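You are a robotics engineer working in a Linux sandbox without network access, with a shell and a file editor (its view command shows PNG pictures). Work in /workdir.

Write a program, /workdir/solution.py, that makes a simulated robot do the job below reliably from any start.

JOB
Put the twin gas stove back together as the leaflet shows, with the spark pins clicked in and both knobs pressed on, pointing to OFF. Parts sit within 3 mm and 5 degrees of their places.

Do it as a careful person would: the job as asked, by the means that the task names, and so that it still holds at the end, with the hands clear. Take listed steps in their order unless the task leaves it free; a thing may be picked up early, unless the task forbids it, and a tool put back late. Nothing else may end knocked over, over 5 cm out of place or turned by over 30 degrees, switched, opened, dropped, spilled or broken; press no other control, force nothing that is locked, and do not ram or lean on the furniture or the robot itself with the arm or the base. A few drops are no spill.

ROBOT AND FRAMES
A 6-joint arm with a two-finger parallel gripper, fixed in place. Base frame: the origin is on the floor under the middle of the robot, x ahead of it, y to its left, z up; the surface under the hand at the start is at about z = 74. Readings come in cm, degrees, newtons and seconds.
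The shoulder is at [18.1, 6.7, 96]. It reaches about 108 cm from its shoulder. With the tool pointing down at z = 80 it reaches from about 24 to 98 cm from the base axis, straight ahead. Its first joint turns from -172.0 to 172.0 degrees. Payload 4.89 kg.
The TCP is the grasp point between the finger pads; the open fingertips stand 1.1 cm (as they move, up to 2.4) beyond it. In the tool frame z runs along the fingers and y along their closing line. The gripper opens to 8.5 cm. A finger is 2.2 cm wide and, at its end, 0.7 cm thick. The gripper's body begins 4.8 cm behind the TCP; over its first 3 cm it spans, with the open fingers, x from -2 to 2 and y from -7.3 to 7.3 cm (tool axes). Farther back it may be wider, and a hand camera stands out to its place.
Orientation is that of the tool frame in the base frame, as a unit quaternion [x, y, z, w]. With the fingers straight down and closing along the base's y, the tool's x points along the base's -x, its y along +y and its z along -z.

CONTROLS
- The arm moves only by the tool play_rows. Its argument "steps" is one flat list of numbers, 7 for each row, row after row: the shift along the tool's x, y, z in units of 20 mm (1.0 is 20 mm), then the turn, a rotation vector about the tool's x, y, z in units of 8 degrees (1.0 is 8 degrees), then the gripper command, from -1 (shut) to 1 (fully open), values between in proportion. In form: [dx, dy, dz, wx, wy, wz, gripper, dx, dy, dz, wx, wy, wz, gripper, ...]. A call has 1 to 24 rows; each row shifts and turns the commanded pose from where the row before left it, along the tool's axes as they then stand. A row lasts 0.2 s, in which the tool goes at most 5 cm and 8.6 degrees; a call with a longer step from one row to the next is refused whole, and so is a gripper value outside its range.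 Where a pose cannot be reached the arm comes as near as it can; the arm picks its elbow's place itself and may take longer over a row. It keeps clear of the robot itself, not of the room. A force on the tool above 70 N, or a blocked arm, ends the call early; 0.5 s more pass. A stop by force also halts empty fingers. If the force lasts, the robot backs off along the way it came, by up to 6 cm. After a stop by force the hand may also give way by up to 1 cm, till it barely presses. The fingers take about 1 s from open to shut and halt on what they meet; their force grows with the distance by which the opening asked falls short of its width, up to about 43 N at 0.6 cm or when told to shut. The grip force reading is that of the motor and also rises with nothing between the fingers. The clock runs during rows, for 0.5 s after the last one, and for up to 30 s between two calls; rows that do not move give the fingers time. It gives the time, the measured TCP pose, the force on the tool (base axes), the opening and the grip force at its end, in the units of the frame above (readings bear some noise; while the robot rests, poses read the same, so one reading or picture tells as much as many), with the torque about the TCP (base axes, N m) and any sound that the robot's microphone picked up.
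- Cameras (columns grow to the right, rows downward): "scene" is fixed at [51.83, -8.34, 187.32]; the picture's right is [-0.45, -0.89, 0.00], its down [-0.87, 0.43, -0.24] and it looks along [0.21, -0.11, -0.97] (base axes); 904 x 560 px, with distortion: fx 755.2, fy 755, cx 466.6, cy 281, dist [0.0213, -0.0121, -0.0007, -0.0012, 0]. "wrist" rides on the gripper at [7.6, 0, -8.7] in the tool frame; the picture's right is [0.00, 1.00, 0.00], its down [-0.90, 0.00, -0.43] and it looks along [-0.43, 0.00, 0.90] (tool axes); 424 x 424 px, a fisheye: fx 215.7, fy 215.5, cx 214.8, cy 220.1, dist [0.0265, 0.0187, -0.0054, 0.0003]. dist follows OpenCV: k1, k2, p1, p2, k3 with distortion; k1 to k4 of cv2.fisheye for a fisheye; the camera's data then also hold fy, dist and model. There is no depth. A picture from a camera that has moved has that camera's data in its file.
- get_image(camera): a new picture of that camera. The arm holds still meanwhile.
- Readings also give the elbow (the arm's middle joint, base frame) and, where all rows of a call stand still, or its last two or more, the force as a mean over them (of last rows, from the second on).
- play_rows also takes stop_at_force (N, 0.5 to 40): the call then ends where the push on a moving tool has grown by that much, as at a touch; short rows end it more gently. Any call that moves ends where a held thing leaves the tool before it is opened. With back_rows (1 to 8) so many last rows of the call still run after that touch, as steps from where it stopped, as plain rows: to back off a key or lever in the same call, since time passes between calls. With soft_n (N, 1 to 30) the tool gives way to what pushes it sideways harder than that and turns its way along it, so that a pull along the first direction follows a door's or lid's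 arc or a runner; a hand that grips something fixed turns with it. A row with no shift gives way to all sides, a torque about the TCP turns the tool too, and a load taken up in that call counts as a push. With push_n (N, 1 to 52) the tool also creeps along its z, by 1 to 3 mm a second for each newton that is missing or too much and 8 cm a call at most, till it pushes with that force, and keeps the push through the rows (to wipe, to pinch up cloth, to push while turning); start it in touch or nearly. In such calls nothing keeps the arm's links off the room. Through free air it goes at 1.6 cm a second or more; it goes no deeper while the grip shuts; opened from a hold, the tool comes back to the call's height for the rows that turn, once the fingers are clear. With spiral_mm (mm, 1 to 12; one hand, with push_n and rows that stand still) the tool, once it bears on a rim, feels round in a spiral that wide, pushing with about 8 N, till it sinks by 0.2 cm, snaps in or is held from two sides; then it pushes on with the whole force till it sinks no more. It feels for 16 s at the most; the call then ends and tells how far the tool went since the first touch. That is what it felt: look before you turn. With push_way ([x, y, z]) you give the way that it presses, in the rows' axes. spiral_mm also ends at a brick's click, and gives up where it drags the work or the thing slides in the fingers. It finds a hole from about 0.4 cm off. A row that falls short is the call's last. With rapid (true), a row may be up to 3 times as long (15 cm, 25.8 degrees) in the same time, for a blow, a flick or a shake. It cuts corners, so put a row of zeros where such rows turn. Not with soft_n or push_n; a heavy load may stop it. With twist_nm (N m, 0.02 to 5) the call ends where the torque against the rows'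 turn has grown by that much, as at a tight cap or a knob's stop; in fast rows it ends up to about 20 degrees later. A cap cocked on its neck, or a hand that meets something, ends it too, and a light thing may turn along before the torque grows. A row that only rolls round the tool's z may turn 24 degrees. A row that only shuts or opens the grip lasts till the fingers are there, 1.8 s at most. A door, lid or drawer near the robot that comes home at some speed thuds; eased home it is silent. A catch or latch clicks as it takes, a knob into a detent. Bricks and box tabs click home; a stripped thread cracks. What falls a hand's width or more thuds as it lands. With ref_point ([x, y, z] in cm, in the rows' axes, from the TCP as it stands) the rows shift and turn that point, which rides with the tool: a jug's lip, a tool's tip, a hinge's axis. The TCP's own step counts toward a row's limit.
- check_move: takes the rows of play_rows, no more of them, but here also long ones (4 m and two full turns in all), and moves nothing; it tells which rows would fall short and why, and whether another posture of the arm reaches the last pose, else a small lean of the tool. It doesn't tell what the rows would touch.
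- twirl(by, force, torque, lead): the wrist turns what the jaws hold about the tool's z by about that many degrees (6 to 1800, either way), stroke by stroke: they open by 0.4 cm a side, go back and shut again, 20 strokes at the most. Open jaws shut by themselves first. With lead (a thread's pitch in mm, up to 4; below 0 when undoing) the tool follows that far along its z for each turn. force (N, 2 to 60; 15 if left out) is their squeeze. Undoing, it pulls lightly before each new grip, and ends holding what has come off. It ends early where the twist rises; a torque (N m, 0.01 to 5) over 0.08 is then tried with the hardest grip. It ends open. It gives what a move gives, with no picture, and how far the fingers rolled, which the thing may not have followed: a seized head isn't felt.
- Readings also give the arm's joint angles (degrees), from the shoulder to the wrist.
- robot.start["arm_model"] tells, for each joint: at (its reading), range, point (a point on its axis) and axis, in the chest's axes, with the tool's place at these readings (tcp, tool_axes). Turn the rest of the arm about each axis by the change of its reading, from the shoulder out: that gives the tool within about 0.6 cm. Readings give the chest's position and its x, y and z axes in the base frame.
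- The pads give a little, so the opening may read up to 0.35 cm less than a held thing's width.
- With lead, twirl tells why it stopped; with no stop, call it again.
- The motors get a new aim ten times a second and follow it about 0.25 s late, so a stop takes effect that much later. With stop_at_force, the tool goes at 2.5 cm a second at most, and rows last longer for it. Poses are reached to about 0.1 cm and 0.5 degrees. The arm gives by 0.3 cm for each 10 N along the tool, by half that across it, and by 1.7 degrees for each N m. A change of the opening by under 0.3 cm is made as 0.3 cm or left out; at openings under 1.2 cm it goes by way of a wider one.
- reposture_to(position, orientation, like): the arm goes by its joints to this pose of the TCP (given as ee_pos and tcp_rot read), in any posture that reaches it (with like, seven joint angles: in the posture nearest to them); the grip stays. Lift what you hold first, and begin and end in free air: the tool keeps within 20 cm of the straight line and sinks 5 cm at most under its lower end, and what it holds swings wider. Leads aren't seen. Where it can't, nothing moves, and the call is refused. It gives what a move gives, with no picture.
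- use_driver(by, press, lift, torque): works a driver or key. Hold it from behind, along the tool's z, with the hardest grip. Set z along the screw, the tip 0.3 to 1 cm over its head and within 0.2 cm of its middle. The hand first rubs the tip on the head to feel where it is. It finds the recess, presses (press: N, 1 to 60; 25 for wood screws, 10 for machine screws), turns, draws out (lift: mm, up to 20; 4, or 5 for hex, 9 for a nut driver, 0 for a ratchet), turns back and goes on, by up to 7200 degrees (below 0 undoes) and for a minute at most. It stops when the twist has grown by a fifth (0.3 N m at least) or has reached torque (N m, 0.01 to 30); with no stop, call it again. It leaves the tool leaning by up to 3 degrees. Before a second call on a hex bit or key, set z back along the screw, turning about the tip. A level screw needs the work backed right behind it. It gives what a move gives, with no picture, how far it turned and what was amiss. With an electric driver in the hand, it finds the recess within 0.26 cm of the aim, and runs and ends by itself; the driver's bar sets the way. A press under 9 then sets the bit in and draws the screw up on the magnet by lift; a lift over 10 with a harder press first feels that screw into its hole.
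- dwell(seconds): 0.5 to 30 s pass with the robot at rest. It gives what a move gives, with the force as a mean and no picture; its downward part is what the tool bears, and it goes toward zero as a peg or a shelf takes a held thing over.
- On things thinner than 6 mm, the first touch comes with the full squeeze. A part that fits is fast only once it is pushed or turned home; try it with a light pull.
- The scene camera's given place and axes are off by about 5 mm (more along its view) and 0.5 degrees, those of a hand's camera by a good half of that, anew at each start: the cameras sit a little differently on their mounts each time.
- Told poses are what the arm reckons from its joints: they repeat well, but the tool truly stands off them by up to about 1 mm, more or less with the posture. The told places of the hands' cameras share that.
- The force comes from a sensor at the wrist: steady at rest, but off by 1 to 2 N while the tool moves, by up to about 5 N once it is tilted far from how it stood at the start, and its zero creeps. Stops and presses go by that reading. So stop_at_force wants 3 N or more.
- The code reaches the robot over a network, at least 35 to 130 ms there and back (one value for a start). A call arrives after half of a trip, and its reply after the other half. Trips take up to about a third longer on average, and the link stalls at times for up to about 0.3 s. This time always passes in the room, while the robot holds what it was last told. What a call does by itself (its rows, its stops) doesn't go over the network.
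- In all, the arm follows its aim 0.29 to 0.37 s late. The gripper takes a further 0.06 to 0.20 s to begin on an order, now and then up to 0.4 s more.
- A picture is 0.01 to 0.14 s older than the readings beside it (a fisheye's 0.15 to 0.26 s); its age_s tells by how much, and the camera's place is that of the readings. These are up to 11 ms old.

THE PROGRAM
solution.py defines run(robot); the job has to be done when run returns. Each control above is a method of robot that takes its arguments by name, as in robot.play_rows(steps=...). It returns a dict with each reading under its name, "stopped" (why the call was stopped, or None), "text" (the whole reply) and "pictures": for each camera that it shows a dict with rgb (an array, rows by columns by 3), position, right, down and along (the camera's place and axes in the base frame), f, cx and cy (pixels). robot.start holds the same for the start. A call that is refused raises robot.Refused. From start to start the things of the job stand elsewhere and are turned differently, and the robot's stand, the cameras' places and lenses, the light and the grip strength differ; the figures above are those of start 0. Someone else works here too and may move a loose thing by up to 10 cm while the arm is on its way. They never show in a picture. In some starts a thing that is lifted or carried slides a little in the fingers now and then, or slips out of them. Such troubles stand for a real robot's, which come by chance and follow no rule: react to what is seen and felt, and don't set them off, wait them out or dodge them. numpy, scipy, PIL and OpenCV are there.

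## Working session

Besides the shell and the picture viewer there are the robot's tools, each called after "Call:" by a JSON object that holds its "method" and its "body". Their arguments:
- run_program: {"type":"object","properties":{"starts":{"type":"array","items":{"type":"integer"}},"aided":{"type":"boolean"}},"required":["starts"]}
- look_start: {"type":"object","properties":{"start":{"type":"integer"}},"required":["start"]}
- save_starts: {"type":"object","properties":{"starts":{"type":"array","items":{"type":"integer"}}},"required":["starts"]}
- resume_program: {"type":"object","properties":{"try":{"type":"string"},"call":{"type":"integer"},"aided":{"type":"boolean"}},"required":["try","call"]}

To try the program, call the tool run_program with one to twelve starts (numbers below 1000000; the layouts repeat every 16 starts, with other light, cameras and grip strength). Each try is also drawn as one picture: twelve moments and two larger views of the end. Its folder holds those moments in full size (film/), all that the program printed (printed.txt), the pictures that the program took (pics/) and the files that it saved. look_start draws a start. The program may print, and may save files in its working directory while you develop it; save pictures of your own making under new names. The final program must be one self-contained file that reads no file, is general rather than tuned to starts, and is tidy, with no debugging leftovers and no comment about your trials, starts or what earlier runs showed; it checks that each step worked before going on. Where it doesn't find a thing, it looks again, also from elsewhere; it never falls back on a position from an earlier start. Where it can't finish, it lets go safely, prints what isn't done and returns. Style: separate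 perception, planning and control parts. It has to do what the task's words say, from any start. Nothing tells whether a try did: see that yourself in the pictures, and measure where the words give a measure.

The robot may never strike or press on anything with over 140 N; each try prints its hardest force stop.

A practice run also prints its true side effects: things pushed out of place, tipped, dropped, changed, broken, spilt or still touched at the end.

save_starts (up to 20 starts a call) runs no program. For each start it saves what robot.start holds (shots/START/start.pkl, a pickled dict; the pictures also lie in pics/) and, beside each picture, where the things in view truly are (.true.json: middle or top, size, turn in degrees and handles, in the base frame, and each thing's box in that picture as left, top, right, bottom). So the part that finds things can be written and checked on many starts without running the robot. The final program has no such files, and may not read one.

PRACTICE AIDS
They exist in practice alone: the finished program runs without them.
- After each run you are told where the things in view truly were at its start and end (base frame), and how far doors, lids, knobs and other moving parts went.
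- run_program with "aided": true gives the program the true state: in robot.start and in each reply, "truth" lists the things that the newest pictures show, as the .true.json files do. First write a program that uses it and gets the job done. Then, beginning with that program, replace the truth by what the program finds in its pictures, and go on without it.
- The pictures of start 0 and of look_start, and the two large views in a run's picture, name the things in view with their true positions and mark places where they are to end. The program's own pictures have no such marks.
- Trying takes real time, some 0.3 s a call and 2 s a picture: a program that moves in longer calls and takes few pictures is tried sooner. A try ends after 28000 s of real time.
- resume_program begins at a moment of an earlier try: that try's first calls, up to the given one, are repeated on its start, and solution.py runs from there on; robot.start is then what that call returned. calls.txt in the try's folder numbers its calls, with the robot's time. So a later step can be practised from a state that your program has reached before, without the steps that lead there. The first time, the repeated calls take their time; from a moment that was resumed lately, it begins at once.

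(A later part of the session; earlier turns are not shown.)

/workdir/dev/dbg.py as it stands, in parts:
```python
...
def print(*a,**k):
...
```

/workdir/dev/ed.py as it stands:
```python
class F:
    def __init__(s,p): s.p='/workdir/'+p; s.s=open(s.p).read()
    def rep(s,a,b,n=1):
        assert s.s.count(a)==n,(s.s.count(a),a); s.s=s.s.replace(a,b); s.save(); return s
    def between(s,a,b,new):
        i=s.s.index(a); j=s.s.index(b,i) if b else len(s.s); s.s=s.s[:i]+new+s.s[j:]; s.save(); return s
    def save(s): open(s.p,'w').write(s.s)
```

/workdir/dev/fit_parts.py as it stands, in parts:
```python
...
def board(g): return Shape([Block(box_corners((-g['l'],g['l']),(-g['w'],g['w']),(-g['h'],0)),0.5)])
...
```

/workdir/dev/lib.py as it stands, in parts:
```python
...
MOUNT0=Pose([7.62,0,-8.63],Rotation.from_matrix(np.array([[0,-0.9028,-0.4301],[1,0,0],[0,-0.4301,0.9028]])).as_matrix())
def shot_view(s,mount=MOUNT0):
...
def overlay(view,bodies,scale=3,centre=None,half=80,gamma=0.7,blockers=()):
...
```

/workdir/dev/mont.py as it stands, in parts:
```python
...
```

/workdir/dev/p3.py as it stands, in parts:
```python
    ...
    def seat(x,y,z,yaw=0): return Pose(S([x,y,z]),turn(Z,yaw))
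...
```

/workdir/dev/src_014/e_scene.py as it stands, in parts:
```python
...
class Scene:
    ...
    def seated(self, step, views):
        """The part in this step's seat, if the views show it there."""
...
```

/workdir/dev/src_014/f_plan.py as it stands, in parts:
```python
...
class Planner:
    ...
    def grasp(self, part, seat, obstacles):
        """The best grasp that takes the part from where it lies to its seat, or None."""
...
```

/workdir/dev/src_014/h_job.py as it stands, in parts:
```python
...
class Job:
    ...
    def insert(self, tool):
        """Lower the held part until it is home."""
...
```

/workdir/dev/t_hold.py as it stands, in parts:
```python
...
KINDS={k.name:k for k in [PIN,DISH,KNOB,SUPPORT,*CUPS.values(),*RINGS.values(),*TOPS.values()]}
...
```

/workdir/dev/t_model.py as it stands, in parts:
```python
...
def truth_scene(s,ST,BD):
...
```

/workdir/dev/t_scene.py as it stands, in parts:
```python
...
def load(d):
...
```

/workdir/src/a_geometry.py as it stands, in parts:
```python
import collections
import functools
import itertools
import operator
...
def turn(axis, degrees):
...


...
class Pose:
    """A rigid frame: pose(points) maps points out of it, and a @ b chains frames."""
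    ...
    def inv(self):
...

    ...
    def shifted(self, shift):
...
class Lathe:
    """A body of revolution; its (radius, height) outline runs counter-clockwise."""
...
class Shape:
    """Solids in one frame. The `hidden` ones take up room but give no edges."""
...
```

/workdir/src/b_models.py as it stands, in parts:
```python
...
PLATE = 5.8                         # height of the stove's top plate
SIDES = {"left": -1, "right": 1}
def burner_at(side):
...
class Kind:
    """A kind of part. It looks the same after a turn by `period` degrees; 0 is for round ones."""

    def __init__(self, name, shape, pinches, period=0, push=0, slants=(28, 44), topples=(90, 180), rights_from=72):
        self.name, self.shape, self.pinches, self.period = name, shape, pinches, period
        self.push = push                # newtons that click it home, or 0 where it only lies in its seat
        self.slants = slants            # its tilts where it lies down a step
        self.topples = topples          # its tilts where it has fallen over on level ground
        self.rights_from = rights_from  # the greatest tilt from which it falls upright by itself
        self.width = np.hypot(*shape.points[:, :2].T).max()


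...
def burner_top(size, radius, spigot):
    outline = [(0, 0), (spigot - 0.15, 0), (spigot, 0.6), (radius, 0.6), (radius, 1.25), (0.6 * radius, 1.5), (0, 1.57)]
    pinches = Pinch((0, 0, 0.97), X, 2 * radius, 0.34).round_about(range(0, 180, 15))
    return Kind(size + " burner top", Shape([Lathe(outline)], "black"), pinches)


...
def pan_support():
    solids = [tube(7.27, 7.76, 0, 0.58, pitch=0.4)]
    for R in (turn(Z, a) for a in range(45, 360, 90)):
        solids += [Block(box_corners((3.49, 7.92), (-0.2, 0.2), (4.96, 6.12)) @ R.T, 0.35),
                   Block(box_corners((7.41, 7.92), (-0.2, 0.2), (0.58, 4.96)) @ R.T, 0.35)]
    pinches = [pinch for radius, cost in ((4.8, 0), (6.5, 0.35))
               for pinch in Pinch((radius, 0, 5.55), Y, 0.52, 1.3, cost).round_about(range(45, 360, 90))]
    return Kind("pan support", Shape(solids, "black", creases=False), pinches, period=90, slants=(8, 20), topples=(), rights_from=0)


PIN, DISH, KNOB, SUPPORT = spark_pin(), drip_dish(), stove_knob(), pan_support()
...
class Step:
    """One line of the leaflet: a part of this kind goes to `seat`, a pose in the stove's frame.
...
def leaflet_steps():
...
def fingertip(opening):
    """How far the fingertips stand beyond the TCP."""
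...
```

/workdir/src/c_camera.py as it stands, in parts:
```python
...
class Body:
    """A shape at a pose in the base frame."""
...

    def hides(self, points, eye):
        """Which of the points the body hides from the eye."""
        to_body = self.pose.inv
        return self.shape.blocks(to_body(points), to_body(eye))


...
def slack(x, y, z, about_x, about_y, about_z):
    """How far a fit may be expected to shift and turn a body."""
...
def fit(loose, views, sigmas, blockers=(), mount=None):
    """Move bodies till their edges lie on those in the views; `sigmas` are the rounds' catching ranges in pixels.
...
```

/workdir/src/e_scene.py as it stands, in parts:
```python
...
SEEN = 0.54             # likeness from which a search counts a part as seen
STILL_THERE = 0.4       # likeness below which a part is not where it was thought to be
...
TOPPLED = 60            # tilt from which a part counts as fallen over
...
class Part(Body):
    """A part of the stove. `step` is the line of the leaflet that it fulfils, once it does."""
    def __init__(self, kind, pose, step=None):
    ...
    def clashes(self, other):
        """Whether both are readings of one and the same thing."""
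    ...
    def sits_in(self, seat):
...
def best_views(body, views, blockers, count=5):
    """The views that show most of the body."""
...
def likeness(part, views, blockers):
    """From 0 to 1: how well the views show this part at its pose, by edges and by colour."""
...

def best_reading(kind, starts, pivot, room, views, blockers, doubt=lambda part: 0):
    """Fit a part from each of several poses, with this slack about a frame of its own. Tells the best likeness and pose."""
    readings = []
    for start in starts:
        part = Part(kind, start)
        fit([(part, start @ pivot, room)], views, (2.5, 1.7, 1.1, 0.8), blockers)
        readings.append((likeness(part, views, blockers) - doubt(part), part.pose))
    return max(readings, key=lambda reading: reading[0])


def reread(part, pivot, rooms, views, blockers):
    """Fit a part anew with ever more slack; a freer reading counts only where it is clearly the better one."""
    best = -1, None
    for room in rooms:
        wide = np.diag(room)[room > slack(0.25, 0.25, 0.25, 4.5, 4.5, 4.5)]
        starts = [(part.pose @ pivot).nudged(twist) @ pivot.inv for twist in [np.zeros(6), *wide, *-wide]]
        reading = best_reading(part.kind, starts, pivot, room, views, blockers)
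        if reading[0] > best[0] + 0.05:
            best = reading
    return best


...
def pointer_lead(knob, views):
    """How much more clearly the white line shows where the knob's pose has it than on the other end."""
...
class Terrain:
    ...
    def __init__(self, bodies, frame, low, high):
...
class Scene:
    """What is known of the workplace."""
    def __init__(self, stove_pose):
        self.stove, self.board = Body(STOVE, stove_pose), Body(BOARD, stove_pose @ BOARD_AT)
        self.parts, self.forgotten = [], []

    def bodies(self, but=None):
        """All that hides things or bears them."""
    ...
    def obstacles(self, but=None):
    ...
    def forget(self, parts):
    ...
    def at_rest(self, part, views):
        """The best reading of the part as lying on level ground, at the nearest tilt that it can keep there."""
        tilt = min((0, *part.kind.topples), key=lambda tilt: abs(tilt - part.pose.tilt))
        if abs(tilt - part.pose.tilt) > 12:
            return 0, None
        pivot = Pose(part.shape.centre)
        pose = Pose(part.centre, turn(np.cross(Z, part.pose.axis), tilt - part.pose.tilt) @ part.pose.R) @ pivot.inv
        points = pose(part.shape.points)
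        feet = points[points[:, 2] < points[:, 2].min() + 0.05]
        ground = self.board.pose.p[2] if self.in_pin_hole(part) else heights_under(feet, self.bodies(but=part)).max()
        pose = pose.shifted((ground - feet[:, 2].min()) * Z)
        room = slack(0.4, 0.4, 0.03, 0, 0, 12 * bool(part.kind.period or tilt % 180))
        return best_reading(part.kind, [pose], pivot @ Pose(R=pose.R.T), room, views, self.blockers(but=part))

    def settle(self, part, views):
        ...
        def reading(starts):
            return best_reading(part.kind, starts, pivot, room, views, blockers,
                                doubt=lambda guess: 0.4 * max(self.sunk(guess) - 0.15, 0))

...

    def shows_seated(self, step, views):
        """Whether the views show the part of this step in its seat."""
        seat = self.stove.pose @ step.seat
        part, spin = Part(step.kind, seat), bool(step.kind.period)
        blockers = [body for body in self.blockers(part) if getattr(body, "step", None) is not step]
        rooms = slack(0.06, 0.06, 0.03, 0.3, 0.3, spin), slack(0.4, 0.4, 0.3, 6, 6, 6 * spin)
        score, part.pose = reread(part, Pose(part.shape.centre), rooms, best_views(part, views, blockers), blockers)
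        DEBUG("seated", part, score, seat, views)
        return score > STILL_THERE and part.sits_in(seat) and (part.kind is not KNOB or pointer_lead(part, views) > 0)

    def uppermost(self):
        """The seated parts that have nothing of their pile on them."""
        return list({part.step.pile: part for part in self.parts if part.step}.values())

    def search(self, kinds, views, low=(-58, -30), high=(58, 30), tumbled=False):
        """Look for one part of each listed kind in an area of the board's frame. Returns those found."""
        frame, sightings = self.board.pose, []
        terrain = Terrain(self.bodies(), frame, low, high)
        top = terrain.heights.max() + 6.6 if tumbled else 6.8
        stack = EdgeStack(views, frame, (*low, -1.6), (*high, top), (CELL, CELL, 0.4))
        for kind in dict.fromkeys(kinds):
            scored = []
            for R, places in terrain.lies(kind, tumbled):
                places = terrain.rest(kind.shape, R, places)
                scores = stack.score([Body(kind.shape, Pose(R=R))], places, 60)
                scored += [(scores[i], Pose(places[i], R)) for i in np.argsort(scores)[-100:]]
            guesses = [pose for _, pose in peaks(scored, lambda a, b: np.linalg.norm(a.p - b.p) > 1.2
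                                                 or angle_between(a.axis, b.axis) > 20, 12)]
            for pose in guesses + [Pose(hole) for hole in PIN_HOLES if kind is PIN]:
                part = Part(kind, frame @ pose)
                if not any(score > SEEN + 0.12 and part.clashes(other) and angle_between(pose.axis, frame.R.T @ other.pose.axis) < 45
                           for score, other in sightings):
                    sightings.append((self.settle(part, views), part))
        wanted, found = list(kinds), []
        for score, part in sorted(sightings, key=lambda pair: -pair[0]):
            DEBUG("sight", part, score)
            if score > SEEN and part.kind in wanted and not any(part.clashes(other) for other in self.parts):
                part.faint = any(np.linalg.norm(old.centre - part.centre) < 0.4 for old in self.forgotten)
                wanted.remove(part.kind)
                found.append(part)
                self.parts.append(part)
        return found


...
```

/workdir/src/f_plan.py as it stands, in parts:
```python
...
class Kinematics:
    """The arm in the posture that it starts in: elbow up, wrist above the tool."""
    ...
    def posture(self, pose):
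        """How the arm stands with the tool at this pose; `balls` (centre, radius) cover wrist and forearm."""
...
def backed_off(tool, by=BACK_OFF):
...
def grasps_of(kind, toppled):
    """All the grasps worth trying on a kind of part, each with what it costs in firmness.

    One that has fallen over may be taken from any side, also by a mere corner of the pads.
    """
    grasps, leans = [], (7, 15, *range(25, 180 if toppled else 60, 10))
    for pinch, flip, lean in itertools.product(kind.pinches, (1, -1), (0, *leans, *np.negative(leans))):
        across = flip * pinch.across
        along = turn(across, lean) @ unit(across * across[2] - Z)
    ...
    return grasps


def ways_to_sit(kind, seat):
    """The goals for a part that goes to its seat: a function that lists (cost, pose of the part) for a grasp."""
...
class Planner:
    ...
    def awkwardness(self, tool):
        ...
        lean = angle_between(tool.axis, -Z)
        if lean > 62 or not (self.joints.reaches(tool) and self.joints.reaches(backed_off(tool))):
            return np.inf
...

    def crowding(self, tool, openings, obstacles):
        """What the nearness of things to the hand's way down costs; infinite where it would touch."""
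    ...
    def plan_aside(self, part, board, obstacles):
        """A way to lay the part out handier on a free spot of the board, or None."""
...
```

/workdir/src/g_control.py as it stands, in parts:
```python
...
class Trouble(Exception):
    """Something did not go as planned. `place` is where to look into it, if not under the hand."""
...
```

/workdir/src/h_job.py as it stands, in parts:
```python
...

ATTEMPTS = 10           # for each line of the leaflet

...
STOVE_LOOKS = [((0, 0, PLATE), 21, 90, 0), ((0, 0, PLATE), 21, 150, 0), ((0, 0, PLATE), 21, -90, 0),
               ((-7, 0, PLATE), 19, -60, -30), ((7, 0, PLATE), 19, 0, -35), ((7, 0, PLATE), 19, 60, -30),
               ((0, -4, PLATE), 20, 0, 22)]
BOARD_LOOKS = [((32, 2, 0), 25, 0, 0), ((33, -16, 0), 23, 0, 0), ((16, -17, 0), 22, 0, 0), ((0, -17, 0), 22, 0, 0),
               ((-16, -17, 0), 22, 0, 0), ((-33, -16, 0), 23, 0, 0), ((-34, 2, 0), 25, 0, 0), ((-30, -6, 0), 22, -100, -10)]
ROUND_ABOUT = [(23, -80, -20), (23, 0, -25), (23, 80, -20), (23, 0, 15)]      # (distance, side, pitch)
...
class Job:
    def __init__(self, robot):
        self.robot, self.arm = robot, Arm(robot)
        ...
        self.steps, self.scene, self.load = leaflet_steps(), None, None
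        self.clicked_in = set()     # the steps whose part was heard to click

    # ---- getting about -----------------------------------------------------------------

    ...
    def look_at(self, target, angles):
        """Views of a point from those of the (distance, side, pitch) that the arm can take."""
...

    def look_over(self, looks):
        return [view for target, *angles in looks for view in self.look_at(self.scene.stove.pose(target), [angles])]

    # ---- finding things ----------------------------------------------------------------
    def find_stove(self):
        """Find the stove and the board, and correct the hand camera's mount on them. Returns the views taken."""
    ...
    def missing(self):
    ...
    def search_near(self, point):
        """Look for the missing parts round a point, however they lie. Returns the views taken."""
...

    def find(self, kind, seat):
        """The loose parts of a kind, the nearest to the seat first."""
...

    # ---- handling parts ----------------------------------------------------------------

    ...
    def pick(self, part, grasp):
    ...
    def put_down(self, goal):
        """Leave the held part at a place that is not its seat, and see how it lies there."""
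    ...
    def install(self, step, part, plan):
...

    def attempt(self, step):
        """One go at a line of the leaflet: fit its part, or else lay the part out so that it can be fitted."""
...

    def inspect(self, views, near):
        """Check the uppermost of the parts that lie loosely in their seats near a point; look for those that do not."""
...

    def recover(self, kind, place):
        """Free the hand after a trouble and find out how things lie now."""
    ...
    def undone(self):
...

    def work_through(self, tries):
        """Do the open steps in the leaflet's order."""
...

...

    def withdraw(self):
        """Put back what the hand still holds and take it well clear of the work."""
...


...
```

```bash
cd /workdir; ls runs/012_start21 runs/013_start5; grep -h "pan support" runs/012_start21/printed.txt runs/013_start5/printed.txt runs/013_start5/log.txt 2>/dev/null| cut -c1-200 | head; cat > dev/t_far.py <<'E'
import sys; sys.path.insert(0,'/workdir/dev')
from t_model import *
S,E,M,ST,BD=load('016_start37')
start=pickle.load(open('shots/5/start.pkl','rb')) if os.path.exists('shots/5/start.pkl') else None
print(os.listdir('shots'))
J=Kinematics(start); print(J.shoulder,J.upper_arm,J.forearm,J.offset,J.wrist_step,J.tool_length)
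sc=Scene(ST); sc.board.pose=BD
V=[shot_view(s,M) for s in S[-4:]]
V=[shot_view(s,M) for s in S[-6:-2]]
p=sc.search([SUPPORT],V,(-60,-8),(-20,34))[0]
print(p.centre,p.pose.tilt,p.pose.axis)
pl=Planner(J,M)
for cost,g in grasps_of(SUPPORT,False):
    t=p.pose@g.hold; a=J.posture(t); b=J.posture(backed_off(t))
    if a.spare>-2 and g.opening>2 and abs(a.roll)<170: print(f'{cost:.2f}',t.p,f'lean {180-t.tilt:.0f} spare {a.spare:.1f} {b.spare:.1f} roll {a.roll:.0f}',pl.crowding(t,(g.opening,g.pinch.width),sc.obstacles(but=p)),pl.crowding(t,(g.opening,),[p]))
E
python dev/t_far.py
```

```text
runs/012_start21:
cal.pkl
calls.txt
cands.pkl
film
film.png
parts.pkl
pics
printed.txt
shots.pkl
solution.py

runs/013_start5:
cal.pkl
calls.txt
events.pkl
film
film.png
log.txt
pics
printed.txt
shots.pkl
solution.py
Not done: stove knob on the right, pan support on the left, pan support on the right
[ 33    66s]   sight pan support 0.82 [-41.43  13.51   2.76] tilt 6
[ 33    66s]   sight pan support 0.78 [34.47  8.26  3.11] tilt 0
[285   657s] PRINT Not done: stove knob on the right, pan support on the left, pan support on the right
['3', '8', '5', '9', '2', '11', '13', '6', '14', '7', '0', '10', '15', '12', '4', '1']
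[ 5.99 -0.01 96.  ] 42.49733442632301 39.19752929485411 13.404434999999998 9.999642000000001 24.210283
[113.38   4.45  77.95] 6.252302106517283 [0.11 0.01 0.99]
1.29 [109.69   0.63  81.69] lean 40 spare -1.9 -2.6 roll 130 0.0 0.04079254080665476
2.29 [109.38   0.28  82.23] lean 40 spare -1.6 -2.3 roll 130 0.0 0.04079254080663486
1.57 [109.58   0.54  81.55] lean 50 spare -0.3 -0.7 roll 134 0.0 0.04079254080670128
2.57 [109.21   0.14  82.01] lean 50 spare 0.0 -0.4 roll 133 0.0 0.040792540806525085
1.29 [109.69   0.63  81.69] lean 40 spare -1.9 -2.6 roll -50 0.17110249375718392 0.04079254080665476
2.29 [109.38   0.28  82.23] lean 40 spare -1.6 -2.3 roll -50 0.03794691246780821 0.04079254080663486
1.57 [109.58   0.54  81.55] lean 50 spare -0.3 -0.7 roll -46 0.49581843200344355 0.04079254080670128
2.57 [109.21   0.14  82.01] lean 50 spare 0.0 -0.4 roll -47 inf 0.040792540806525085
1.64 [108.46  -0.54  81.83] lean 40 spare -0.7 -1.5 roll 129 0.0 0.0407925408064769
2.64 [108.15  -0.88  82.37] lean 40 spare -0.5 -1.3 roll 129 0.0 0.040792540806458416
1.92 [108.36  -0.63  81.69] lean 50 spare 0.8 0.4 roll 133 0.0 0.04079254080652475
2.92 [107.98  -1.03  82.15] lean 50 spare 1.2 0.7 roll 132 0.0 0.0407925408063472
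1.64 [108.46  -0.54  81.83] lean 40 spare -0.7 -1.5 roll -51 0.12133031069446479 0.0407925408064769
2.64 [108.15  -0.88  82.37] lean 40 spare -0.5 -1.3 roll -51 0.019614128346030185 0.040792540806458416
1.92 [108.36  -0.63  81.69] lean 50 spare 0.8 0.4 roll -47 inf 0.04079254080652475
2.92 [107.98  -1.03  82.15] lean 50 spare 1.2 0.7 roll -48 inf 0.0407925408063472
```

```bash
cd /workdir; cat > dev/t_seat.py <<'E'
import sys; sys.path.insert(0,'/workdir/dev')
from t_model import *
rng=np.random.default_rng(0)
R=collections.defaultdict(lambda:collections.defaultdict(list))
runs=sys.argv[1].split(',')
def one(k,seat,V,sc):
    st=Step(k,'x',(0,0),0,'p'); st.seat=ST.inv@seat; return sc.shows_seated(st,V)
last={}
def DEBUG(tag,*a): last['a']=a
import lib; lib.DEBUG=DEBUG
for run in runs:
    S,E,M,ST,BD=load(run); seen=set()
    for e in E:
        if e[0]!='seated' or (len(sys.argv)>2 and not any(w in e[1] for w in sys.argv[2].split(','))): continue
        k=KINDS[e[1]]; seat=Pose(*e[5]); n=e[4]
        if e[3]>110: continue
        V=[shot_view(s,M) for s in S[e[3]-n+1:e[3]+1]]; nm=k.name.split()[-1]+str(min(n,3))
        sc=Scene(ST); sc.board.pose=BD; sc.parts=truth_scene(S[e[3]],ST,BD); me=Part(k,seat)
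        for p in sc.parts: p.pose.p[2]=min([ST.p[2]+st.seat.p[2] for st in leaflet_steps() if st.kind is p.kind]+[75.1,74],key=lambda z:abs(z-p.pose.p[2]))
        sc.parts.remove(min([p for p in sc.parts if p.kind is k],key=lambda p:np.linalg.norm(p.centre-me.centre)))
        ok=one(k,seat,V,sc); R[nm]['true'].append(ok)
        if not ok: p,s=last['a'][:2]; print(run,e[3],k.name,n,f'{s:.2f}',seat.inv(p.centre)-k.shape.centre,p.pose.tilt)
        for lab,sh,tl,up in (('s.4',.4,0,0),('t8',0.25,8,0),('t14',0.3,14,0),('up.5',0.3,0,.5)):
            w=turn(Z,rng.uniform(0,360))[:,0]; piv=Pose(k.width*w*(k is not PIN)*.8)
            D=Pose(sh*w*(-1)+up*Z)@piv@Pose(R=turn(np.cross(Z,w),tl))@piv.inv
            R[nm][lab].append(one(k,seat@D.inv,V,sc))
for nm,d in sorted(R.items()):
    print(nm,'; '.join(f'{l} {sum(x)}/{len(x)}' for l,x in d.items()))
E
time python dev/t_seat.py 016_start37,016_start39,016_start41,016_start42,016_start43,016_start44
```

```text
016_start37 23 spark pin 2 0.66 [-0.02  0.   -0.2 ] 7.760394026038241
016_start37 68 large burner top 2 0.72 [-0.06 -0.04  0.01] 9.012001920426377
016_start37 77 small burner top 2 0.68 [-0.05  0.05 -0.12] 5.445109964414771
016_start37 81 small burner top 6 0.67 [-0.04  0.05 -0.16] 4.717226435011933
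016_start39 53 small flame ring 2 0.72 [-0.03  0.04 -0.1 ] 4.73289304852728
016_start39 62 large burner top 2 0.60 [ 0.05 -0.06 -0.16] 6.7106104346500235
016_start39 66 large burner top 6 0.64 [ 0.06 -0.05 -0.21] 6.59355746825478
016_start39 70 large flame ring 4 0.51 [ 0.13 -0.04 -0.32] 11.774907159818186
016_start42 58 large burner top 2 0.69 [-0.06 -0.06 -0.12] 7.678532612420663
016_start43 19 spark pin 2 0.58 [-0.03 -0.07 -0.27] 0.45125039596452965
016_start43 68 small burner top 2 0.74 [ 0.06  0.08 -0.14] 6.512788606758676
cup2 true 12/12; s.4 0/12; t8 0/12; t14 0/12; up.5 0/12
cup3 true 2/2; s.4 0/2; t8 0/2; t14 0/2; up.5 0/2
dish2 true 12/12; s.4 0/12; t8 4/12; t14 2/12; up.5 1/12
dish3 true 3/3; s.4 0/3; t8 1/3; t14 0/3; up.5 1/3
knob2 true 10/10; s.4 0/10; t8 0/10; t14 0/10; up.5 0/10
pin2 true 10/12; s.4 1/12; t8 2/12; t14 0/12; up.5 0/12
pin3 true 1/1; s.4 0/1; t8 0/1; t14 0/1; up.5 0/1
ring2 true 11/12; s.4 0/12; t8 2/12; t14 0/12; up.5 0/12
ring3 true 1/2; s.4 0/2; t8 1/2; t14 1/2; up.5 0/2
support2 true 9/9; s.4 0/9; t8 0/9; t14 0/9; up.5 0/9
support3 true 8/8; s.4 0/8; t8 0/8; t14 0/8; up.5 0/8
top2 true 6/11; s.4 0/11; t8 2/11; t14 4/11; up.5 0/11
top3 true 10/12; s.4 0/12; t8 4/12; t14 9/12; up.5 0/12
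real	3m16.307s
user	3m14.754s
sys	0m0.578s
```

```bash
cd /workdir; cat > dev/t_v.py <<'E'
import sys; sys.path.insert(0,'/workdir/dev')
from t_model import *
S,E,M,ST,BD=load('016_start39')
e=[e for e in E if e[0]=='seated' and e[3]==66][0]; k=KINDS[e[1]]; seat=Pose(*e[5]); P=Pose(*e[6])
V=[shot_view(s,M) for s in S[61:67]]
rows=[]
for bs in ([],[Body(k.shape,seat)],[Body(k.shape,P)]):
    rows.append(np.hstack([overlay(v,bs,3,seat(k.shape.centre),48,gamma=.5) for v in V]))
cv2.imwrite('v/a.png',np.vstack(rows)[...,::-1])
E
rm -f v/a.png; python dev/t_v.py
```

```text
(no output)
```

View /workdir/v/a.png

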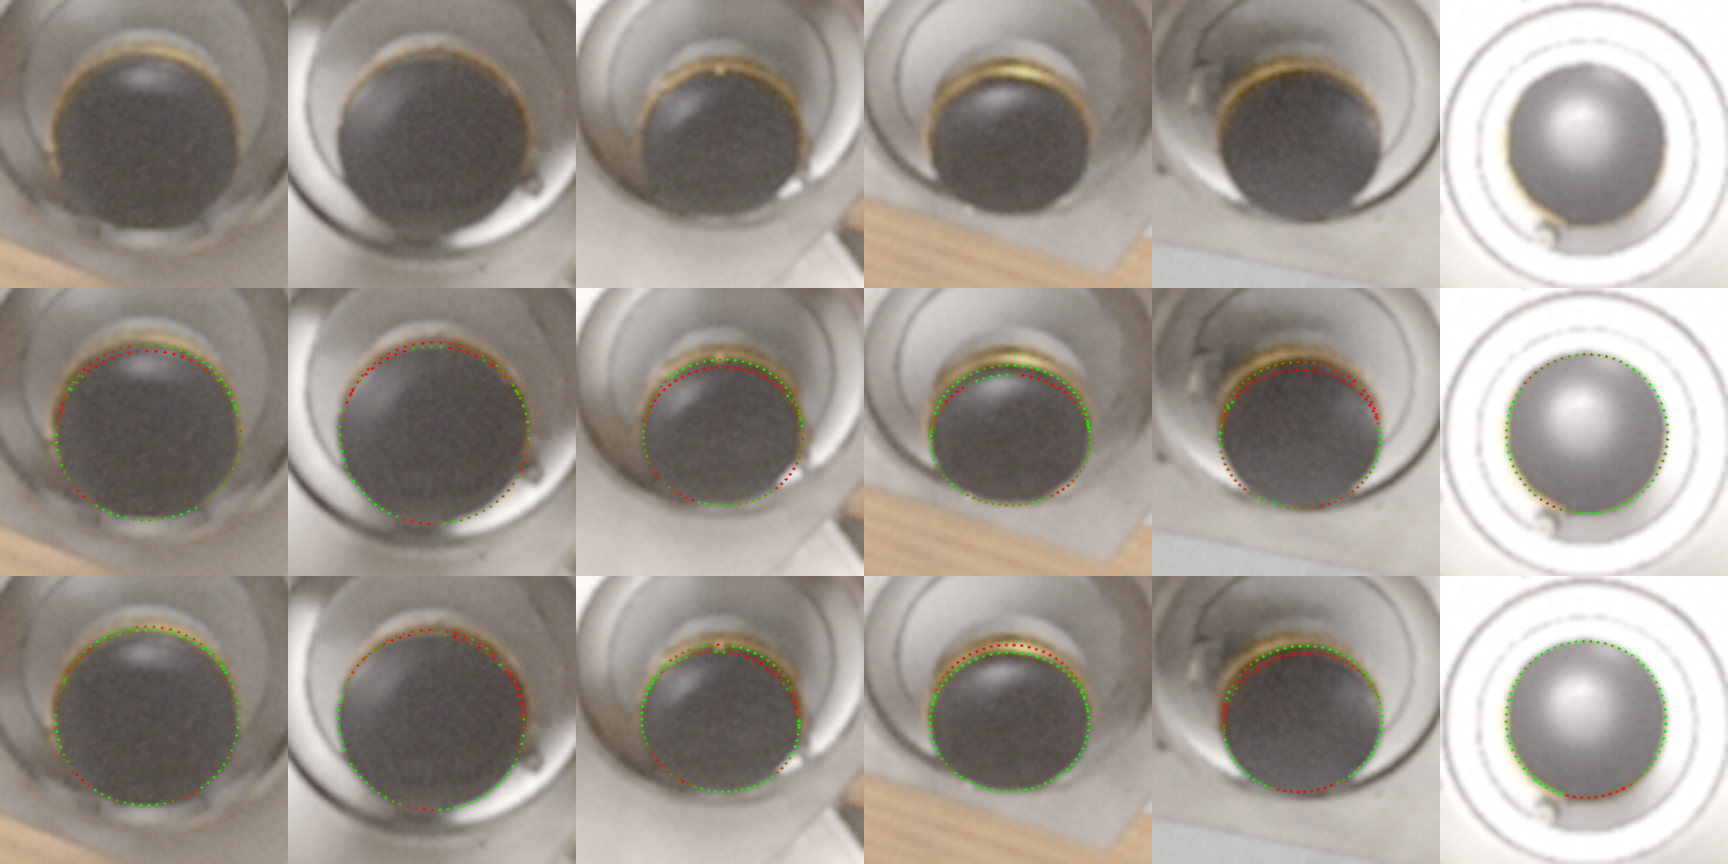

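```bash
cd /workdir; cat dev/t_scene.py; python - <<'E'
import sys; sys.path.insert(0,'dev')
from ed import F
F('src/b_models.py').rep('''Shape([Lathe(outline)], "black"), pinches)''','''Shape([Lathe(outline)], "black", creases=False), pinches)''')
E
time python dev/t_seat.py 016_start37,016_start39,016_start41,016_start42,016_start43,016_start44 top
```

```text
from t_cal import *
SC={}
def _dbg(tag,*a):
    if tag=='sight': SC[id(a[0])]=(a[1],a[0])
import lib; lib.DEBUG=_dbg
def load(d):
    V,mount,T=load_run(d); c=pickle.load(open(d+'/cal.pkl','rb')); mount.p,mount.R=c[0],c[1]
    sc=Scene(Pose(c[2],c[3])); sc.board.pose=Pose(c[4]+[0,0,.04],c[5]); return V,T,sc,mount
if __name__=='__main__':
  for d in sorted(glob.glob('runs/01[12]_*'))[int(sys.argv[1])::int(sys.argv[2])]:
    V,T,sc,mount=load(d); t=time.time(); SC.clear()
    F=sc.search([s.kind for s in leaflet_steps()],V); line=''; worst=0
    for p in sorted(F,key=lambda p:p.kind.name):
        near=min(T,key=lambda t:np.linalg.norm(p.centre-t['centre'])); e=np.linalg.norm(p.centre-near['centre']); worst=max(worst,e)
        n=p.kind.name.split(); s=SC[id(p)][0]; y=wrap(heading(p.pose.R[:,0])-near['yaw'],p.kind.period) if p.kind.period else 0
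        if near['name']!=p.kind.name or s<.62 or e>.2 or abs(p.pose.tilt-near['tilt'])>2.5 or abs(y)>3:
            line+=f" {n[0][0]}{n[-1][0]}{'' if near['name']==p.kind.name else '!!!'} {s:.2f} e{e:.2f} t{p.pose.tilt:.0f}/{near['tilt']} y{y:.0f} |"
    false=sorted([(round(s,2),p.kind.name) for s,p in SC.values() if not any(t['name']==p.kind.name and np.linalg.norm(p.centre-t['centre'])<1.5 for t in T)])[-2:]
    print(d[-2:],f'{time.time()-t:.0f}s',len(F),line,'false',[(float(a),b) for a,b in false],flush=True)
    pickle.dump([(p.kind.name,p.pose.p,p.pose.R) for p in F],open(d+'/parts.pkl','wb'))
016_start37 68 large burner top 2 0.74 [-0.08 -0.02  0.05] 5.591745864069192
top2 true 10/11; s.4 0/11; t8 0/11; t14 2/11; up.5 0/11
top3 true 12/12; s.4 0/12; t8 0/12; t14 2/12; up.5 0/12
real	0m34.925s
user	0m34.698s
sys	0m0.277s
```

```bash
cd /workdir; (python dev/t_scene.py 0 2 > /tmp/s0.txt &  python dev/t_scene.py 1 2 > /tmp/s1.txt; wait); cat /tmp/s0.txt /tmp/s1.txt
```

```text
16 20s 14  lc 0.61 e0.03 t0/0 y0 | false [(0.34, 'small burner top'), (0.36, 'small burner cup')]
19 23s 14  lc 0.62 e0.03 t1/0 y0 | false [(0.46, 'small burner top'), (0.55, 'spark pin')]
21 26s 14  st 0.60 e0.37 t33/42 y0 | sk 0.67 e0.22 t29/31 y3 | false [(0.54, 'small burner top'), (0.54, 'small burner top')]
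23 21s 14  ps 0.86 e0.23 t0/0 y-0 | false [(0.44, 'small burner top'), (0.55, 'spark pin')]
26 23s 14  false [(0.43, 'spark pin'), (0.46, 'spark pin')]
28 23s 14  st 0.67 e0.18 t31/35 y0 | false [(0.51, 'spark pin'), (0.51, 'spark pin')]
30 21s 14  false [(0.36, 'small burner cup'), (0.4, 'spark pin')]
17 22s 14  false [(0.37, 'spark pin'), (0.47, 'spark pin')]
20 22s 14  false [(0.46, 'spark pin'), (0.48, 'spark pin')]
22 26s 14  false [(0.44, 'small burner top'), (0.45, 'spark pin')]
25 25s 14  lc 0.58 e0.04 t2/0 y0 | sk 0.60 e0.24 t32/33 y-2 | false [(0.45, 'small burner top'), (0.45, 'small burner top')]
27 22s 14  lt 0.61 e0.26 t29/31 y0 | false [(0.42, 'small burner top'), (0.46, 'spark pin')]
29 25s 14  lc 0.65 e0.20 t1/0 y0 | false [(0.45, 'spark pin'), (0.48, 'small burner top')]
31 21s 14  false [(0.4, 'small burner top'), (0.48, 'spark pin')]
```

```bash
cd /workdir; sed -i 's/Shape(\[Lathe(outline)\], "black", creases=False), pinches)/Shape([Lathe(outline)], "black"), pinches)/' src/b_models.py; (python dev/t_scene.py 0 2 > /tmp/s0.txt &  python dev/t_scene.py 1 2 > /tmp/s1.txt; wait); cat /tmp/s0.txt /tmp/s1.txt
```

```text
16 20s 14  lc 0.61 e0.03 t0/0 y0 | false [(0.3, 'spark pin'), (0.36, 'small burner cup')]
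19 22s 14  lc 0.62 e0.03 t1/0 y0 | false [(0.44, 'spark pin'), (0.55, 'spark pin')]
21 26s 14  sk 0.67 e0.22 t29/31 y3 | false [(0.52, 'small burner top'), (0.52, 'small burner top')]
23 21s 14  ps 0.86 e0.23 t0/0 y-0 | false [(0.43, 'spark pin'), (0.55, 'spark pin')]
26 23s 14  false [(0.43, 'spark pin'), (0.46, 'spark pin')]
28 22s 14  false [(0.51, 'spark pin'), (0.51, 'spark pin')]
30 22s 14  false [(0.36, 'small burner cup'), (0.4, 'spark pin')]
17 21s 14  false [(0.37, 'spark pin'), (0.47, 'spark pin')]
20 21s 14  false [(0.46, 'spark pin'), (0.48, 'spark pin')]
22 25s 14  false [(0.37, 'spark pin'), (0.45, 'spark pin')]
25 26s 14  lc 0.58 e0.04 t2/0 y0 | sk 0.60 e0.24 t32/33 y-2 | false [(0.39, 'small burner top'), (0.4, 'small burner top')]
27 21s 14  false [(0.43, 'small burner top'), (0.46, 'spark pin')]
29 24s 14  lc 0.65 e0.20 t1/0 y0 | false [(0.44, 'small burner top'), (0.45, 'spark pin')]
31 21s 14  false [(0.39, 'small burner cup'), (0.48, 'spark pin')]
```

```bash
cd /workdir; cat dev/ed.py; python - <<'E'
import sys; sys.path.insert(0,'dev')
from ed import F
F('src/a_geometry.py').rep('import collections\n','import collections\nimport copy\n')
b=F('src/b_models.py')
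b.rep('''    def __init__(self, name, shape, pinches, period=0, push=0, slants=(28, 44), topples=(90, 180), rights_from=72):
        self.name, self.shape, self.pinches, self.period = name, shape, pinches, period
''','''    def __init__(self, name, shape, pinches, period=0, push=0, slants=(28, 44), topples=(90, 180), rights_from=72, seated=None):
        self.name, self.shape, self.pinches, self.period = name, shape, pinches, period
        self.seated = seated or shape   # the edges that can be relied on in its seat
''')
b.rep('''    return Kind(size + " burner top", Shape([Lathe(outline)], "black"), pinches)''','''    return Kind(size + " burner top", Shape([Lathe(outline)], "black"), pinches, seated=Shape([Lathe(outline)], "black", creases=False))''')
b.rep('''for radius, cost in ((4.8, 0), (6.5, 0.35))''','''for radius, cost in ((4.8, 0), (6.5, 0.35), (7.4, 0.9))''')
c=F('src/c_camera.py')
c.rep('''    def hides(self, points, eye):''','''    def at(self, pose):
        moved = copy.copy(self)
        moved.pose = pose
        return moved

    def hides(self, points, eye):''')
e=F('src/e_scene.py')
e.rep('''def best_reading(kind, starts, pivot, room, views, blockers, doubt=lambda part: 0):''','''def best_reading(part, starts, pivot, room, views, blockers, sunk=lambda guess: 0):''')
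e.rep('''with this slack about a frame of its own. Tells the best likeness and pose."""''','''with this slack about a frame of its own. Tells the best likeness and pose.

    A reading counts for less the deeper it has `sunk` into what bears the part.
    """''')
e.rep('''    for start in starts:
        part = Part(kind, start)
        fit([(part, start @ pivot, room)], views, (2.5, 1.7, 1.1, 0.8), blockers)
        readings.append((likeness(part, views, blockers) - doubt(part), part.pose))
    return max(readings, key=lambda reading: reading[0])''','''    for guess in map(part.at, starts):
        fit([(guess, guess.pose @ pivot, room)], views, (2.5, 1.7, 1.1, 0.8), blockers)
        readings.append((likeness(guess, views, blockers) - 0.4 * max(sunk(guess) - 0.15, 0), guess.pose))
    return max(readings, key=first)''')
e.rep('''def reread(part, pivot, rooms, views, blockers):''','''def reread(part, pivot, rooms, views, blockers, sunk=lambda guess: 0):''')
e.rep('''best_reading(part.kind, starts, pivot, room, views, blockers)
        if reading''','''best_reading(part, starts, pivot, room, views, blockers, sunk)
        if reading''')
e.rep('''best_reading(part.kind, [pose], pivot''','''best_reading(part, [pose], pivot''')
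e.rep('''            return best_reading(part.kind, starts, pivot, room, views, blockers,
                                doubt=lambda guess: 0.4 * max(self.sunk(guess) - 0.15, 0))''','''            return best_reading(part, starts, pivot, room, views, blockers, self.sunk)''')
e.between('''    def shows_seated(''','''    def uppermost(''','''    def shows_seated(self, step, views, strictly=True):
        """Whether the views show the part of this step in its seat; `strictly`, also no better beside it."""
        seat = self.stove.pose @ step.seat
        part, spin = Part(step.kind, seat), bool(step.kind.period)
        part.shape, points = step.kind.seated, step.kind.seated.points
        blockers = [body for body in self.blockers(part) if getattr(body, "step", None) is not step]
        rooms = [slack(0.06, 0.06, 0.03, 0.3, 0.3, spin)] + [slack(0.4, 0.4, 0.3, 6, 6, 6 * spin)] * strictly
        score, part.pose = reread(part, Pose(part.shape.centre), rooms, best_views(part, views, blockers), blockers,
                                  sunk=lambda guess: (seat(points) - guess.pose(points))[:, 2].max())
        DEBUG("seated", part, score, seat, views)
        return score > STILL_THERE and part.sits_in(seat) and (part.kind is not KNOB or pointer_lead(part, views) > 0)

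''')
E
grep -n "def shows_seated" -A14 src/e_scene.py | tail -5; grep -n "def uppermost" src/e_scene.py
(python dev/t_seat.py 016_start37,016_start39,016_start41 > /tmp/s0.txt & python dev/t_seat.py 016_start42,016_start43,016_start44 > /tmp/s1.txt; wait); cat /tmp/s0.txt /tmp/s1.txt
```

```text
class F:
    def __init__(s,p): s.p='/workdir/'+p; s.s=open(s.p).read()
    def rep(s,a,b,n=1):
        assert s.s.count(a)==n,(s.s.count(a),a); s.s=s.s.replace(a,b); s.save(); return s
    def between(s,a,b,new):
        i=s.s.index(a); j=s.s.index(b,i) if b else len(s.s); s.s=s.s[:i]+new+s.s[j:]; s.save(); return s
    def save(s): open(s.p,'w').write(s.s)
269-        return score > STILL_THERE and part.sits_in(seat) and (part.kind is not KNOB or pointer_lead(part, views) > 0)
270-
271-    def uppermost(self):
272-        """The seated parts that have nothing of their pile on them."""
273-        return list({part.step.pile: part for part in self.parts if part.step}.values())
271:    def uppermost(self):
016_start37 23 spark pin 2 0.61 [-0.02  0.   -0.2 ] 7.760394026038241
016_start37 68 large burner top 2 0.72 [-0.08 -0.02  0.05] 5.308418321455075
016_start39 70 large flame ring 4 0.37 [0.06 0.02 0.07] 0.2965903218279587
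cup2 true 6/6; s.4 0/6; t8 0/6; t14 0/6; up.5 0/6
cup3 true 2/2; s.4 0/2; t8 0/2; t14 0/2; up.5 0/2
dish2 true 6/6; s.4 0/6; t8 3/6; t14 1/6; up.5 1/6
dish3 true 3/3; s.4 0/3; t8 1/3; t14 0/3; up.5 1/3
knob2 true 4/4; s.4 0/4; t8 0/4; t14 0/4; up.5 0/4
pin2 true 5/6; s.4 1/6; t8 1/6; t14 0/6; up.5 0/6
pin3 true 1/1; s.4 0/1; t8 0/1; t14 0/1; up.5 0/1
ring2 true 6/6; s.4 0/6; t8 2/6; t14 0/6; up.5 0/6
ring3 true 1/2; s.4 0/2; t8 2/2; t14 1/2; up.5 0/2
support2 true 3/3; s.4 0/3; t8 0/3; t14 0/3; up.5 0/3
support3 true 2/2; s.4 0/2; t8 0/2; t14 0/2; up.5 0/2
top2 true 4/5; s.4 0/5; t8 1/5; t14 1/5; up.5 0/5
top3 true 5/5; s.4 0/5; t8 0/5; t14 3/5; up.5 0/5
cup2 true 6/6; s.4 0/6; t8 0/6; t14 0/6; up.5 0/6
dish2 true 6/6; s.4 0/6; t8 2/6; t14 2/6; up.5 0/6
knob2 true 6/6; s.4 0/6; t8 0/6; t14 0/6; up.5 0/6
pin2 true 6/6; s.4 0/6; t8 2/6; t14 0/6; up.5 1/6
ring2 true 6/6; s.4 1/6; t8 1/6; t14 0/6; up.5 0/6
support2 true 6/6; s.4 0/6; t8 0/6; t14 1/6; up.5 0/6
support3 true 6/6; s.4 0/6; t8 0/6; t14 0/6; up.5 0/6
top2 true 6/6; s.4 0/6; t8 1/6; t14 1/6; up.5 0/6
top3 true 7/7; s.4 0/7; t8 0/7; t14 2/7; up.5 0/7
```

```bash
cd /workdir; python - <<'E'
import sys; sys.path.insert(0,'dev')
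from ed import F
e=F('src/e_scene.py')
e.rep('''        """The seated parts that have nothing of their pile on them."""
        return list({part.step.pile: part for part in self.parts if part.step}.values())
''','''        """The seated parts that have nothing on them."""
        return [part for part in {part.step.pile: part for part in self.parts if part.step}.values()
                if not any(other.step is None and other.clashes(part.at(part.pose.shifted(Z))) for other in self.parts)]
''')
e.rep('''        self.parts, self.forgotten = [], []
''','''        self.parts, self.forgotten = [], []
        self.hunches = []           # what the last search could not quite make out
''')
e.between('''        wanted, found = list(kinds), []''','''def DEBUG''','''        return self._take_in(kinds, sightings)

    def _take_in(self, kinds, sightings):
        """Keep the best of the (likeness, part) sightings. A place counts for less each time that it has come to nothing."""
        wanted, found, rated, self.hunches = list(kinds), [], [], []
        for score, part in sightings:
            letdowns = sum(old.kind is part.kind and np.linalg.norm(old.centre - part.centre) < 0.4 for old in self.forgotten)
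            part.faint = letdowns > 0
            rated.append((score - 0.02 * letdowns, part))
        for score, part in sorted(rated, key=first, reverse=True):
            DEBUG("sight", part, score)
            if part.kind in wanted and not any(part.clashes(other) for other in self.parts + self.hunches):
                if score > SEEN:
                    wanted.remove(part.kind)
                    found.append(part)
                    self.parts.append(part)
                elif score > STILL_THERE:
                    self.hunches.append(part)
        return found


''')
E
grep -n "def clashes" -A5 src/e_scene.py
```

```text
22:    def clashes(self, other):
23-        """Whether both are readings of one and the same thing."""
24-        near = np.linalg.norm(self.centre - other.centre) < max(min(self.kind.width, other.kind.width), 1.0)
25-        return near and (self.kind is other.kind or other.step is None)
26-
27-    def sits_in(self, seat):
```

```bash
cd /workdir; python - <<'E'
import sys; sys.path.insert(0,'dev')
from ed import F
e=F('src/e_scene.py')
e.rep('''                if not any(other.step is None and other.clashes(part.at(part.pose.shifted(Z))) for other in self.parts)]
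''','''                if not any(other.step is None and other.covers(part) for other in self.parts)]
''')
e.rep('''    def sits_in(self, seat):''','''    def covers(self, other):
        rise = self.centre - other.centre
        return 0 < rise[2] < 4 and np.hypot(*rise[:2]) < other.kind.width < 1.25 * self.kind.width

    def sits_in(self, seat):''')
h=F('src/h_job.py')
h.rep('''    def look_over(self, looks):
        return [view for target, *angles in looks for view in self.look_at(self.scene.stove.pose(target), [angles])]
''','''    def look_over(self, looks, swing=0):
        return [view for target, distance, side, pitch in looks
                for view in self.look_at(self.scene.stove.pose(target), [(distance, side + swing, pitch)])]
''')
h.between('''    def find(self, kind, seat):''','''    # ---- handling parts''','''    def search_all_over(self, kind):
        """Look for a part all over the workplace, each time from other sides, and then closer at what might be it."""
        self.scene.search([kind], self.look_over(BOARD_LOOKS + STOVE_LOOKS[::2], next(self.swings)), tumbled=True)
        for hunch in self.scene.hunches[:3]:
            if not self.scene.loose(kind):
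                self.search_near(hunch.centre)

''')
h.rep('''        self.clicked_in = set()     # the steps whose part was heard to click
''','''        self.clicked_in = set()     # the steps whose part was heard to click
        self.tries, self.swings = collections.Counter(), itertools.cycle((60, -60, 0))
''')
h.between('''    def attempt(self, step):''','''    def inspect(''','''    def found_seated(self, step):
        """Whether the step's part turns out to be in its seat already."""
        seat, loose = self.scene.stove.pose @ step.seat, self.scene.loose(step.kind)
        if step.kind.push and step not in self.clicked_in:
            return False
        if not loose:
            return self.scene.shows_seated(step, self.look_at(seat.p, ROUND_ABOUT), strictly=False)
        seated = [part for part in loose if part.sits_in(seat)]
        self.scene.forget(seated)
        return bool(seated)

    def attempt(self, step):
        """One go at a line of the leaflet: fit its part, or else lay the part out so that it can be fitted."""
        kind, seat = step.kind, self.scene.stove.pose @ step.seat
        if not self.scene.loose(kind):
            self.search_all_over(kind)
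        if self.found_seated(step):
            return self.scene.parts.append(Part(kind, seat, step))
        parts = sorted(self.scene.loose(kind), key=lambda part: np.linalg.norm(part.centre - seat.p))
        for part in parts:
            obstacles, on_seat = self.scene.obstacles(but=part), np.linalg.norm(part.pose.p - seat.p) < 2
            fit_now = (part.pose.tilt < TOPPLED or not kind.rights_from) and not (on_seat and self.tries[step] % 3 == 0)
            plan = fit_now and self.planner.plan(part, ways_to_sit(kind, seat), obstacles)
            if plan:
                return self.install(step, part, plan)
            plan = self.planner.plan_aside(part, self.scene.board.pose, obstacles)
            if plan:
                self.pick(part, plan.grasp)
                self.put_down(plan.goal)
                return on_seat and self.inspect(self.look_at(seat.p, ROUND_ABOUT), seat.p)
        if parts:
            raise Trouble(f"no grasp was found for the {kind.name}", parts[0].centre)
        raise Trouble(f"no loose {kind.name} was found")

''')
h.between('''    def work_through(self, tries):''','''    def withdraw(''','''    def work_through(self):
        """Do the open steps in the leaflet's order."""
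        while self.undone():
            step = self.undone()[0]
            self.tries[step] += 1
            if self.tries[step] > ATTEMPTS:
                raise Trouble(f"gave up on the {step.name}")
            try:
                self.attempt(step)
            except Trouble as trouble:
                self.get_over(trouble, step)

    def get_over(self, trouble, step):
        """Recover from a trouble, and from those that come up in doing so."""
        for _ in range(4):
            print(f"{step.name}: {trouble}")
            try:
                return self.recover(step.kind, trouble.place)
            except Trouble as further:
                trouble = further
        raise trouble

    def assemble(self):
        views = self.find_stove()
        self.scene.search(self.missing(), views)
        while self.undone():
            self.work_through()
            for side in SIDES.values():
                burner = self.scene.stove.pose((*burner_at(side), PLATE + 3))
                self.inspect(self.look_at(burner, ROUND_ABOUT[:3]), burner)

''')
h.rep("ATTEMPTS = 10 ","ATTEMPTS = 12 ")
f=F('src/f_plan.py')
f.rep("range(25, 180 if toppled else 60, 10)","range(25, 180 if toppled else 70, 10)")
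f.rep("if lean > 62 or","if lean > 70 or")
E
cat > dev/t_plan.py <<'E'
import sys; sys.path.insert(0,'/workdir/dev')
from t_hold import *
import t_scene
from scipy.spatial.transform import Rotation
start=pickle.load(open('shots/5/start.pkl','rb')); J=Kinematics(start)
for d in sorted(glob.glob('runs/01[12]_*'))[int(sys.argv[1])::int(sys.argv[2])]:
    c=pickle.load(open(d+'/cal.pkl','rb')); sc=Scene(Pose(c[2],c[3])); sc.board.pose=Pose(c[4]+[0,0,.04],c[5]); pl=Planner(J,MOUNT0)
    sc.parts=[Part(KINDS[n],Pose(p,R)) for n,p,R in pickle.load(open(d+'/parts.pkl','rb'))]; line=''; t=time.time()
    for st in leaflet_steps():
        seat=sc.stove.pose@st.seat; p=min(sc.loose(st.kind),key=lambda p:np.linalg.norm(p.centre-seat.p))
        g=pl.plan(p,ways_to_sit(st.kind,seat),sc.obstacles(but=p))
        if not g: line+=f' NONE {st.name} |'
        else:
            a,b=p.pose@g.grasp.hold,g.goal@g.grasp.hold; lean=180-g.grasp.hold.tilt; sp=min(J.posture(a).spare,J.posture(b).spare)
            if lean>8 or sp<3 or g.grasp.pinch.cost: line+=f" {st.kind.name} lean {lean:.0f} tool {180-a.tilt:.0f}/{180-b.tilt:.0f} spare {sp:.1f} pc {g.grasp.pinch.cost} d {((g.grasp.hold((0,0,fingertip(g.grasp.pinch.width)))-g.grasp.pinch.centre)@g.grasp.hold.axis):.2f}|"
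        sc.parts.remove(p); sc.parts.append(Part(st.kind,seat,st))
    print(d[-2:],f'{time.time()-t:.0f}s',line,flush=True)
E
(python dev/t_plan.py 0 2 > /tmp/s0.txt &  python dev/t_plan.py 1 2 > /tmp/s1.txt; wait); cat /tmp/s0.txt /tmp/s1.txt
```

```text
16 14s  spark pin lean 7 tool 7/7 spare 2.9 pc 0.0 d 0.72| drip dish lean 6 tool 6/6 spare 2.9 pc 0.0 d 0.42| large flame ring lean 0 tool 0/0 spare 2.8 pc 0.0 d 0.42| large burner top lean 0 tool 0/0 spare 2.6 pc 0.0 d 0.34| pan support lean 45 tool 45/45 spare 0.9 pc 0 d 1.30|
19 14s  pan support lean 0 tool 0/0 spare 2.3 pc 0.35 d 1.30|
21 14s  pan support lean 55 tool 50/55 spare 1.3 pc 0.9 d 1.30|
23 14s  stove knob lean 7 tool 23/7 spare 0.7 pc 0.0 d 0.75| pan support lean 7 tool 7/7 spare 2.6 pc 0 d 1.30|
26 14s  small flame ring lean 7 tool 7/7 spare 2.2 pc 0.0 d 0.42|
28 14s  stove knob lean 15 tool 12/15 spare 1.5 pc 0.0 d 0.75| pan support lean 7 tool 2/7 spare 2.3 pc 0.35 d 1.30|
30 13s  small burner top lean 0 tool 0/0 spare 2.0 pc 0.0 d 0.34|
17 15s  pan support lean 25 tool 18/25 spare 3.8 pc 0 d 1.30|
20 13s  pan support lean 15 tool 12/15 spare 3.3 pc 0 d 1.30|
22 13s  pan support lean 35 tool 30/35 spare 1.8 pc 0.35 d 1.30|
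25 15s  pan support lean 7 tool 7/7 spare 2.3 pc 0.35 d 1.30|
27 15s  small flame ring lean 7 tool 25/7 spare 1.9 pc 0.0 d 0.42| pan support lean 0 tool 0/0 spare 2.4 pc 0 d 1.30|
29 19s  small burner top lean 15 tool 33/15 spare 1.3 pc 0.0 d 0.15|
31 14s  pan support lean 7 tool 7/7 spare 2.8 pc 0.35 d 1.30|
```

```bash
cd /workdir; cat src/*.py dev/dbg.py > solution.py; python -c "import solution"; rm -f log.txt
```

```text
(no output)
```

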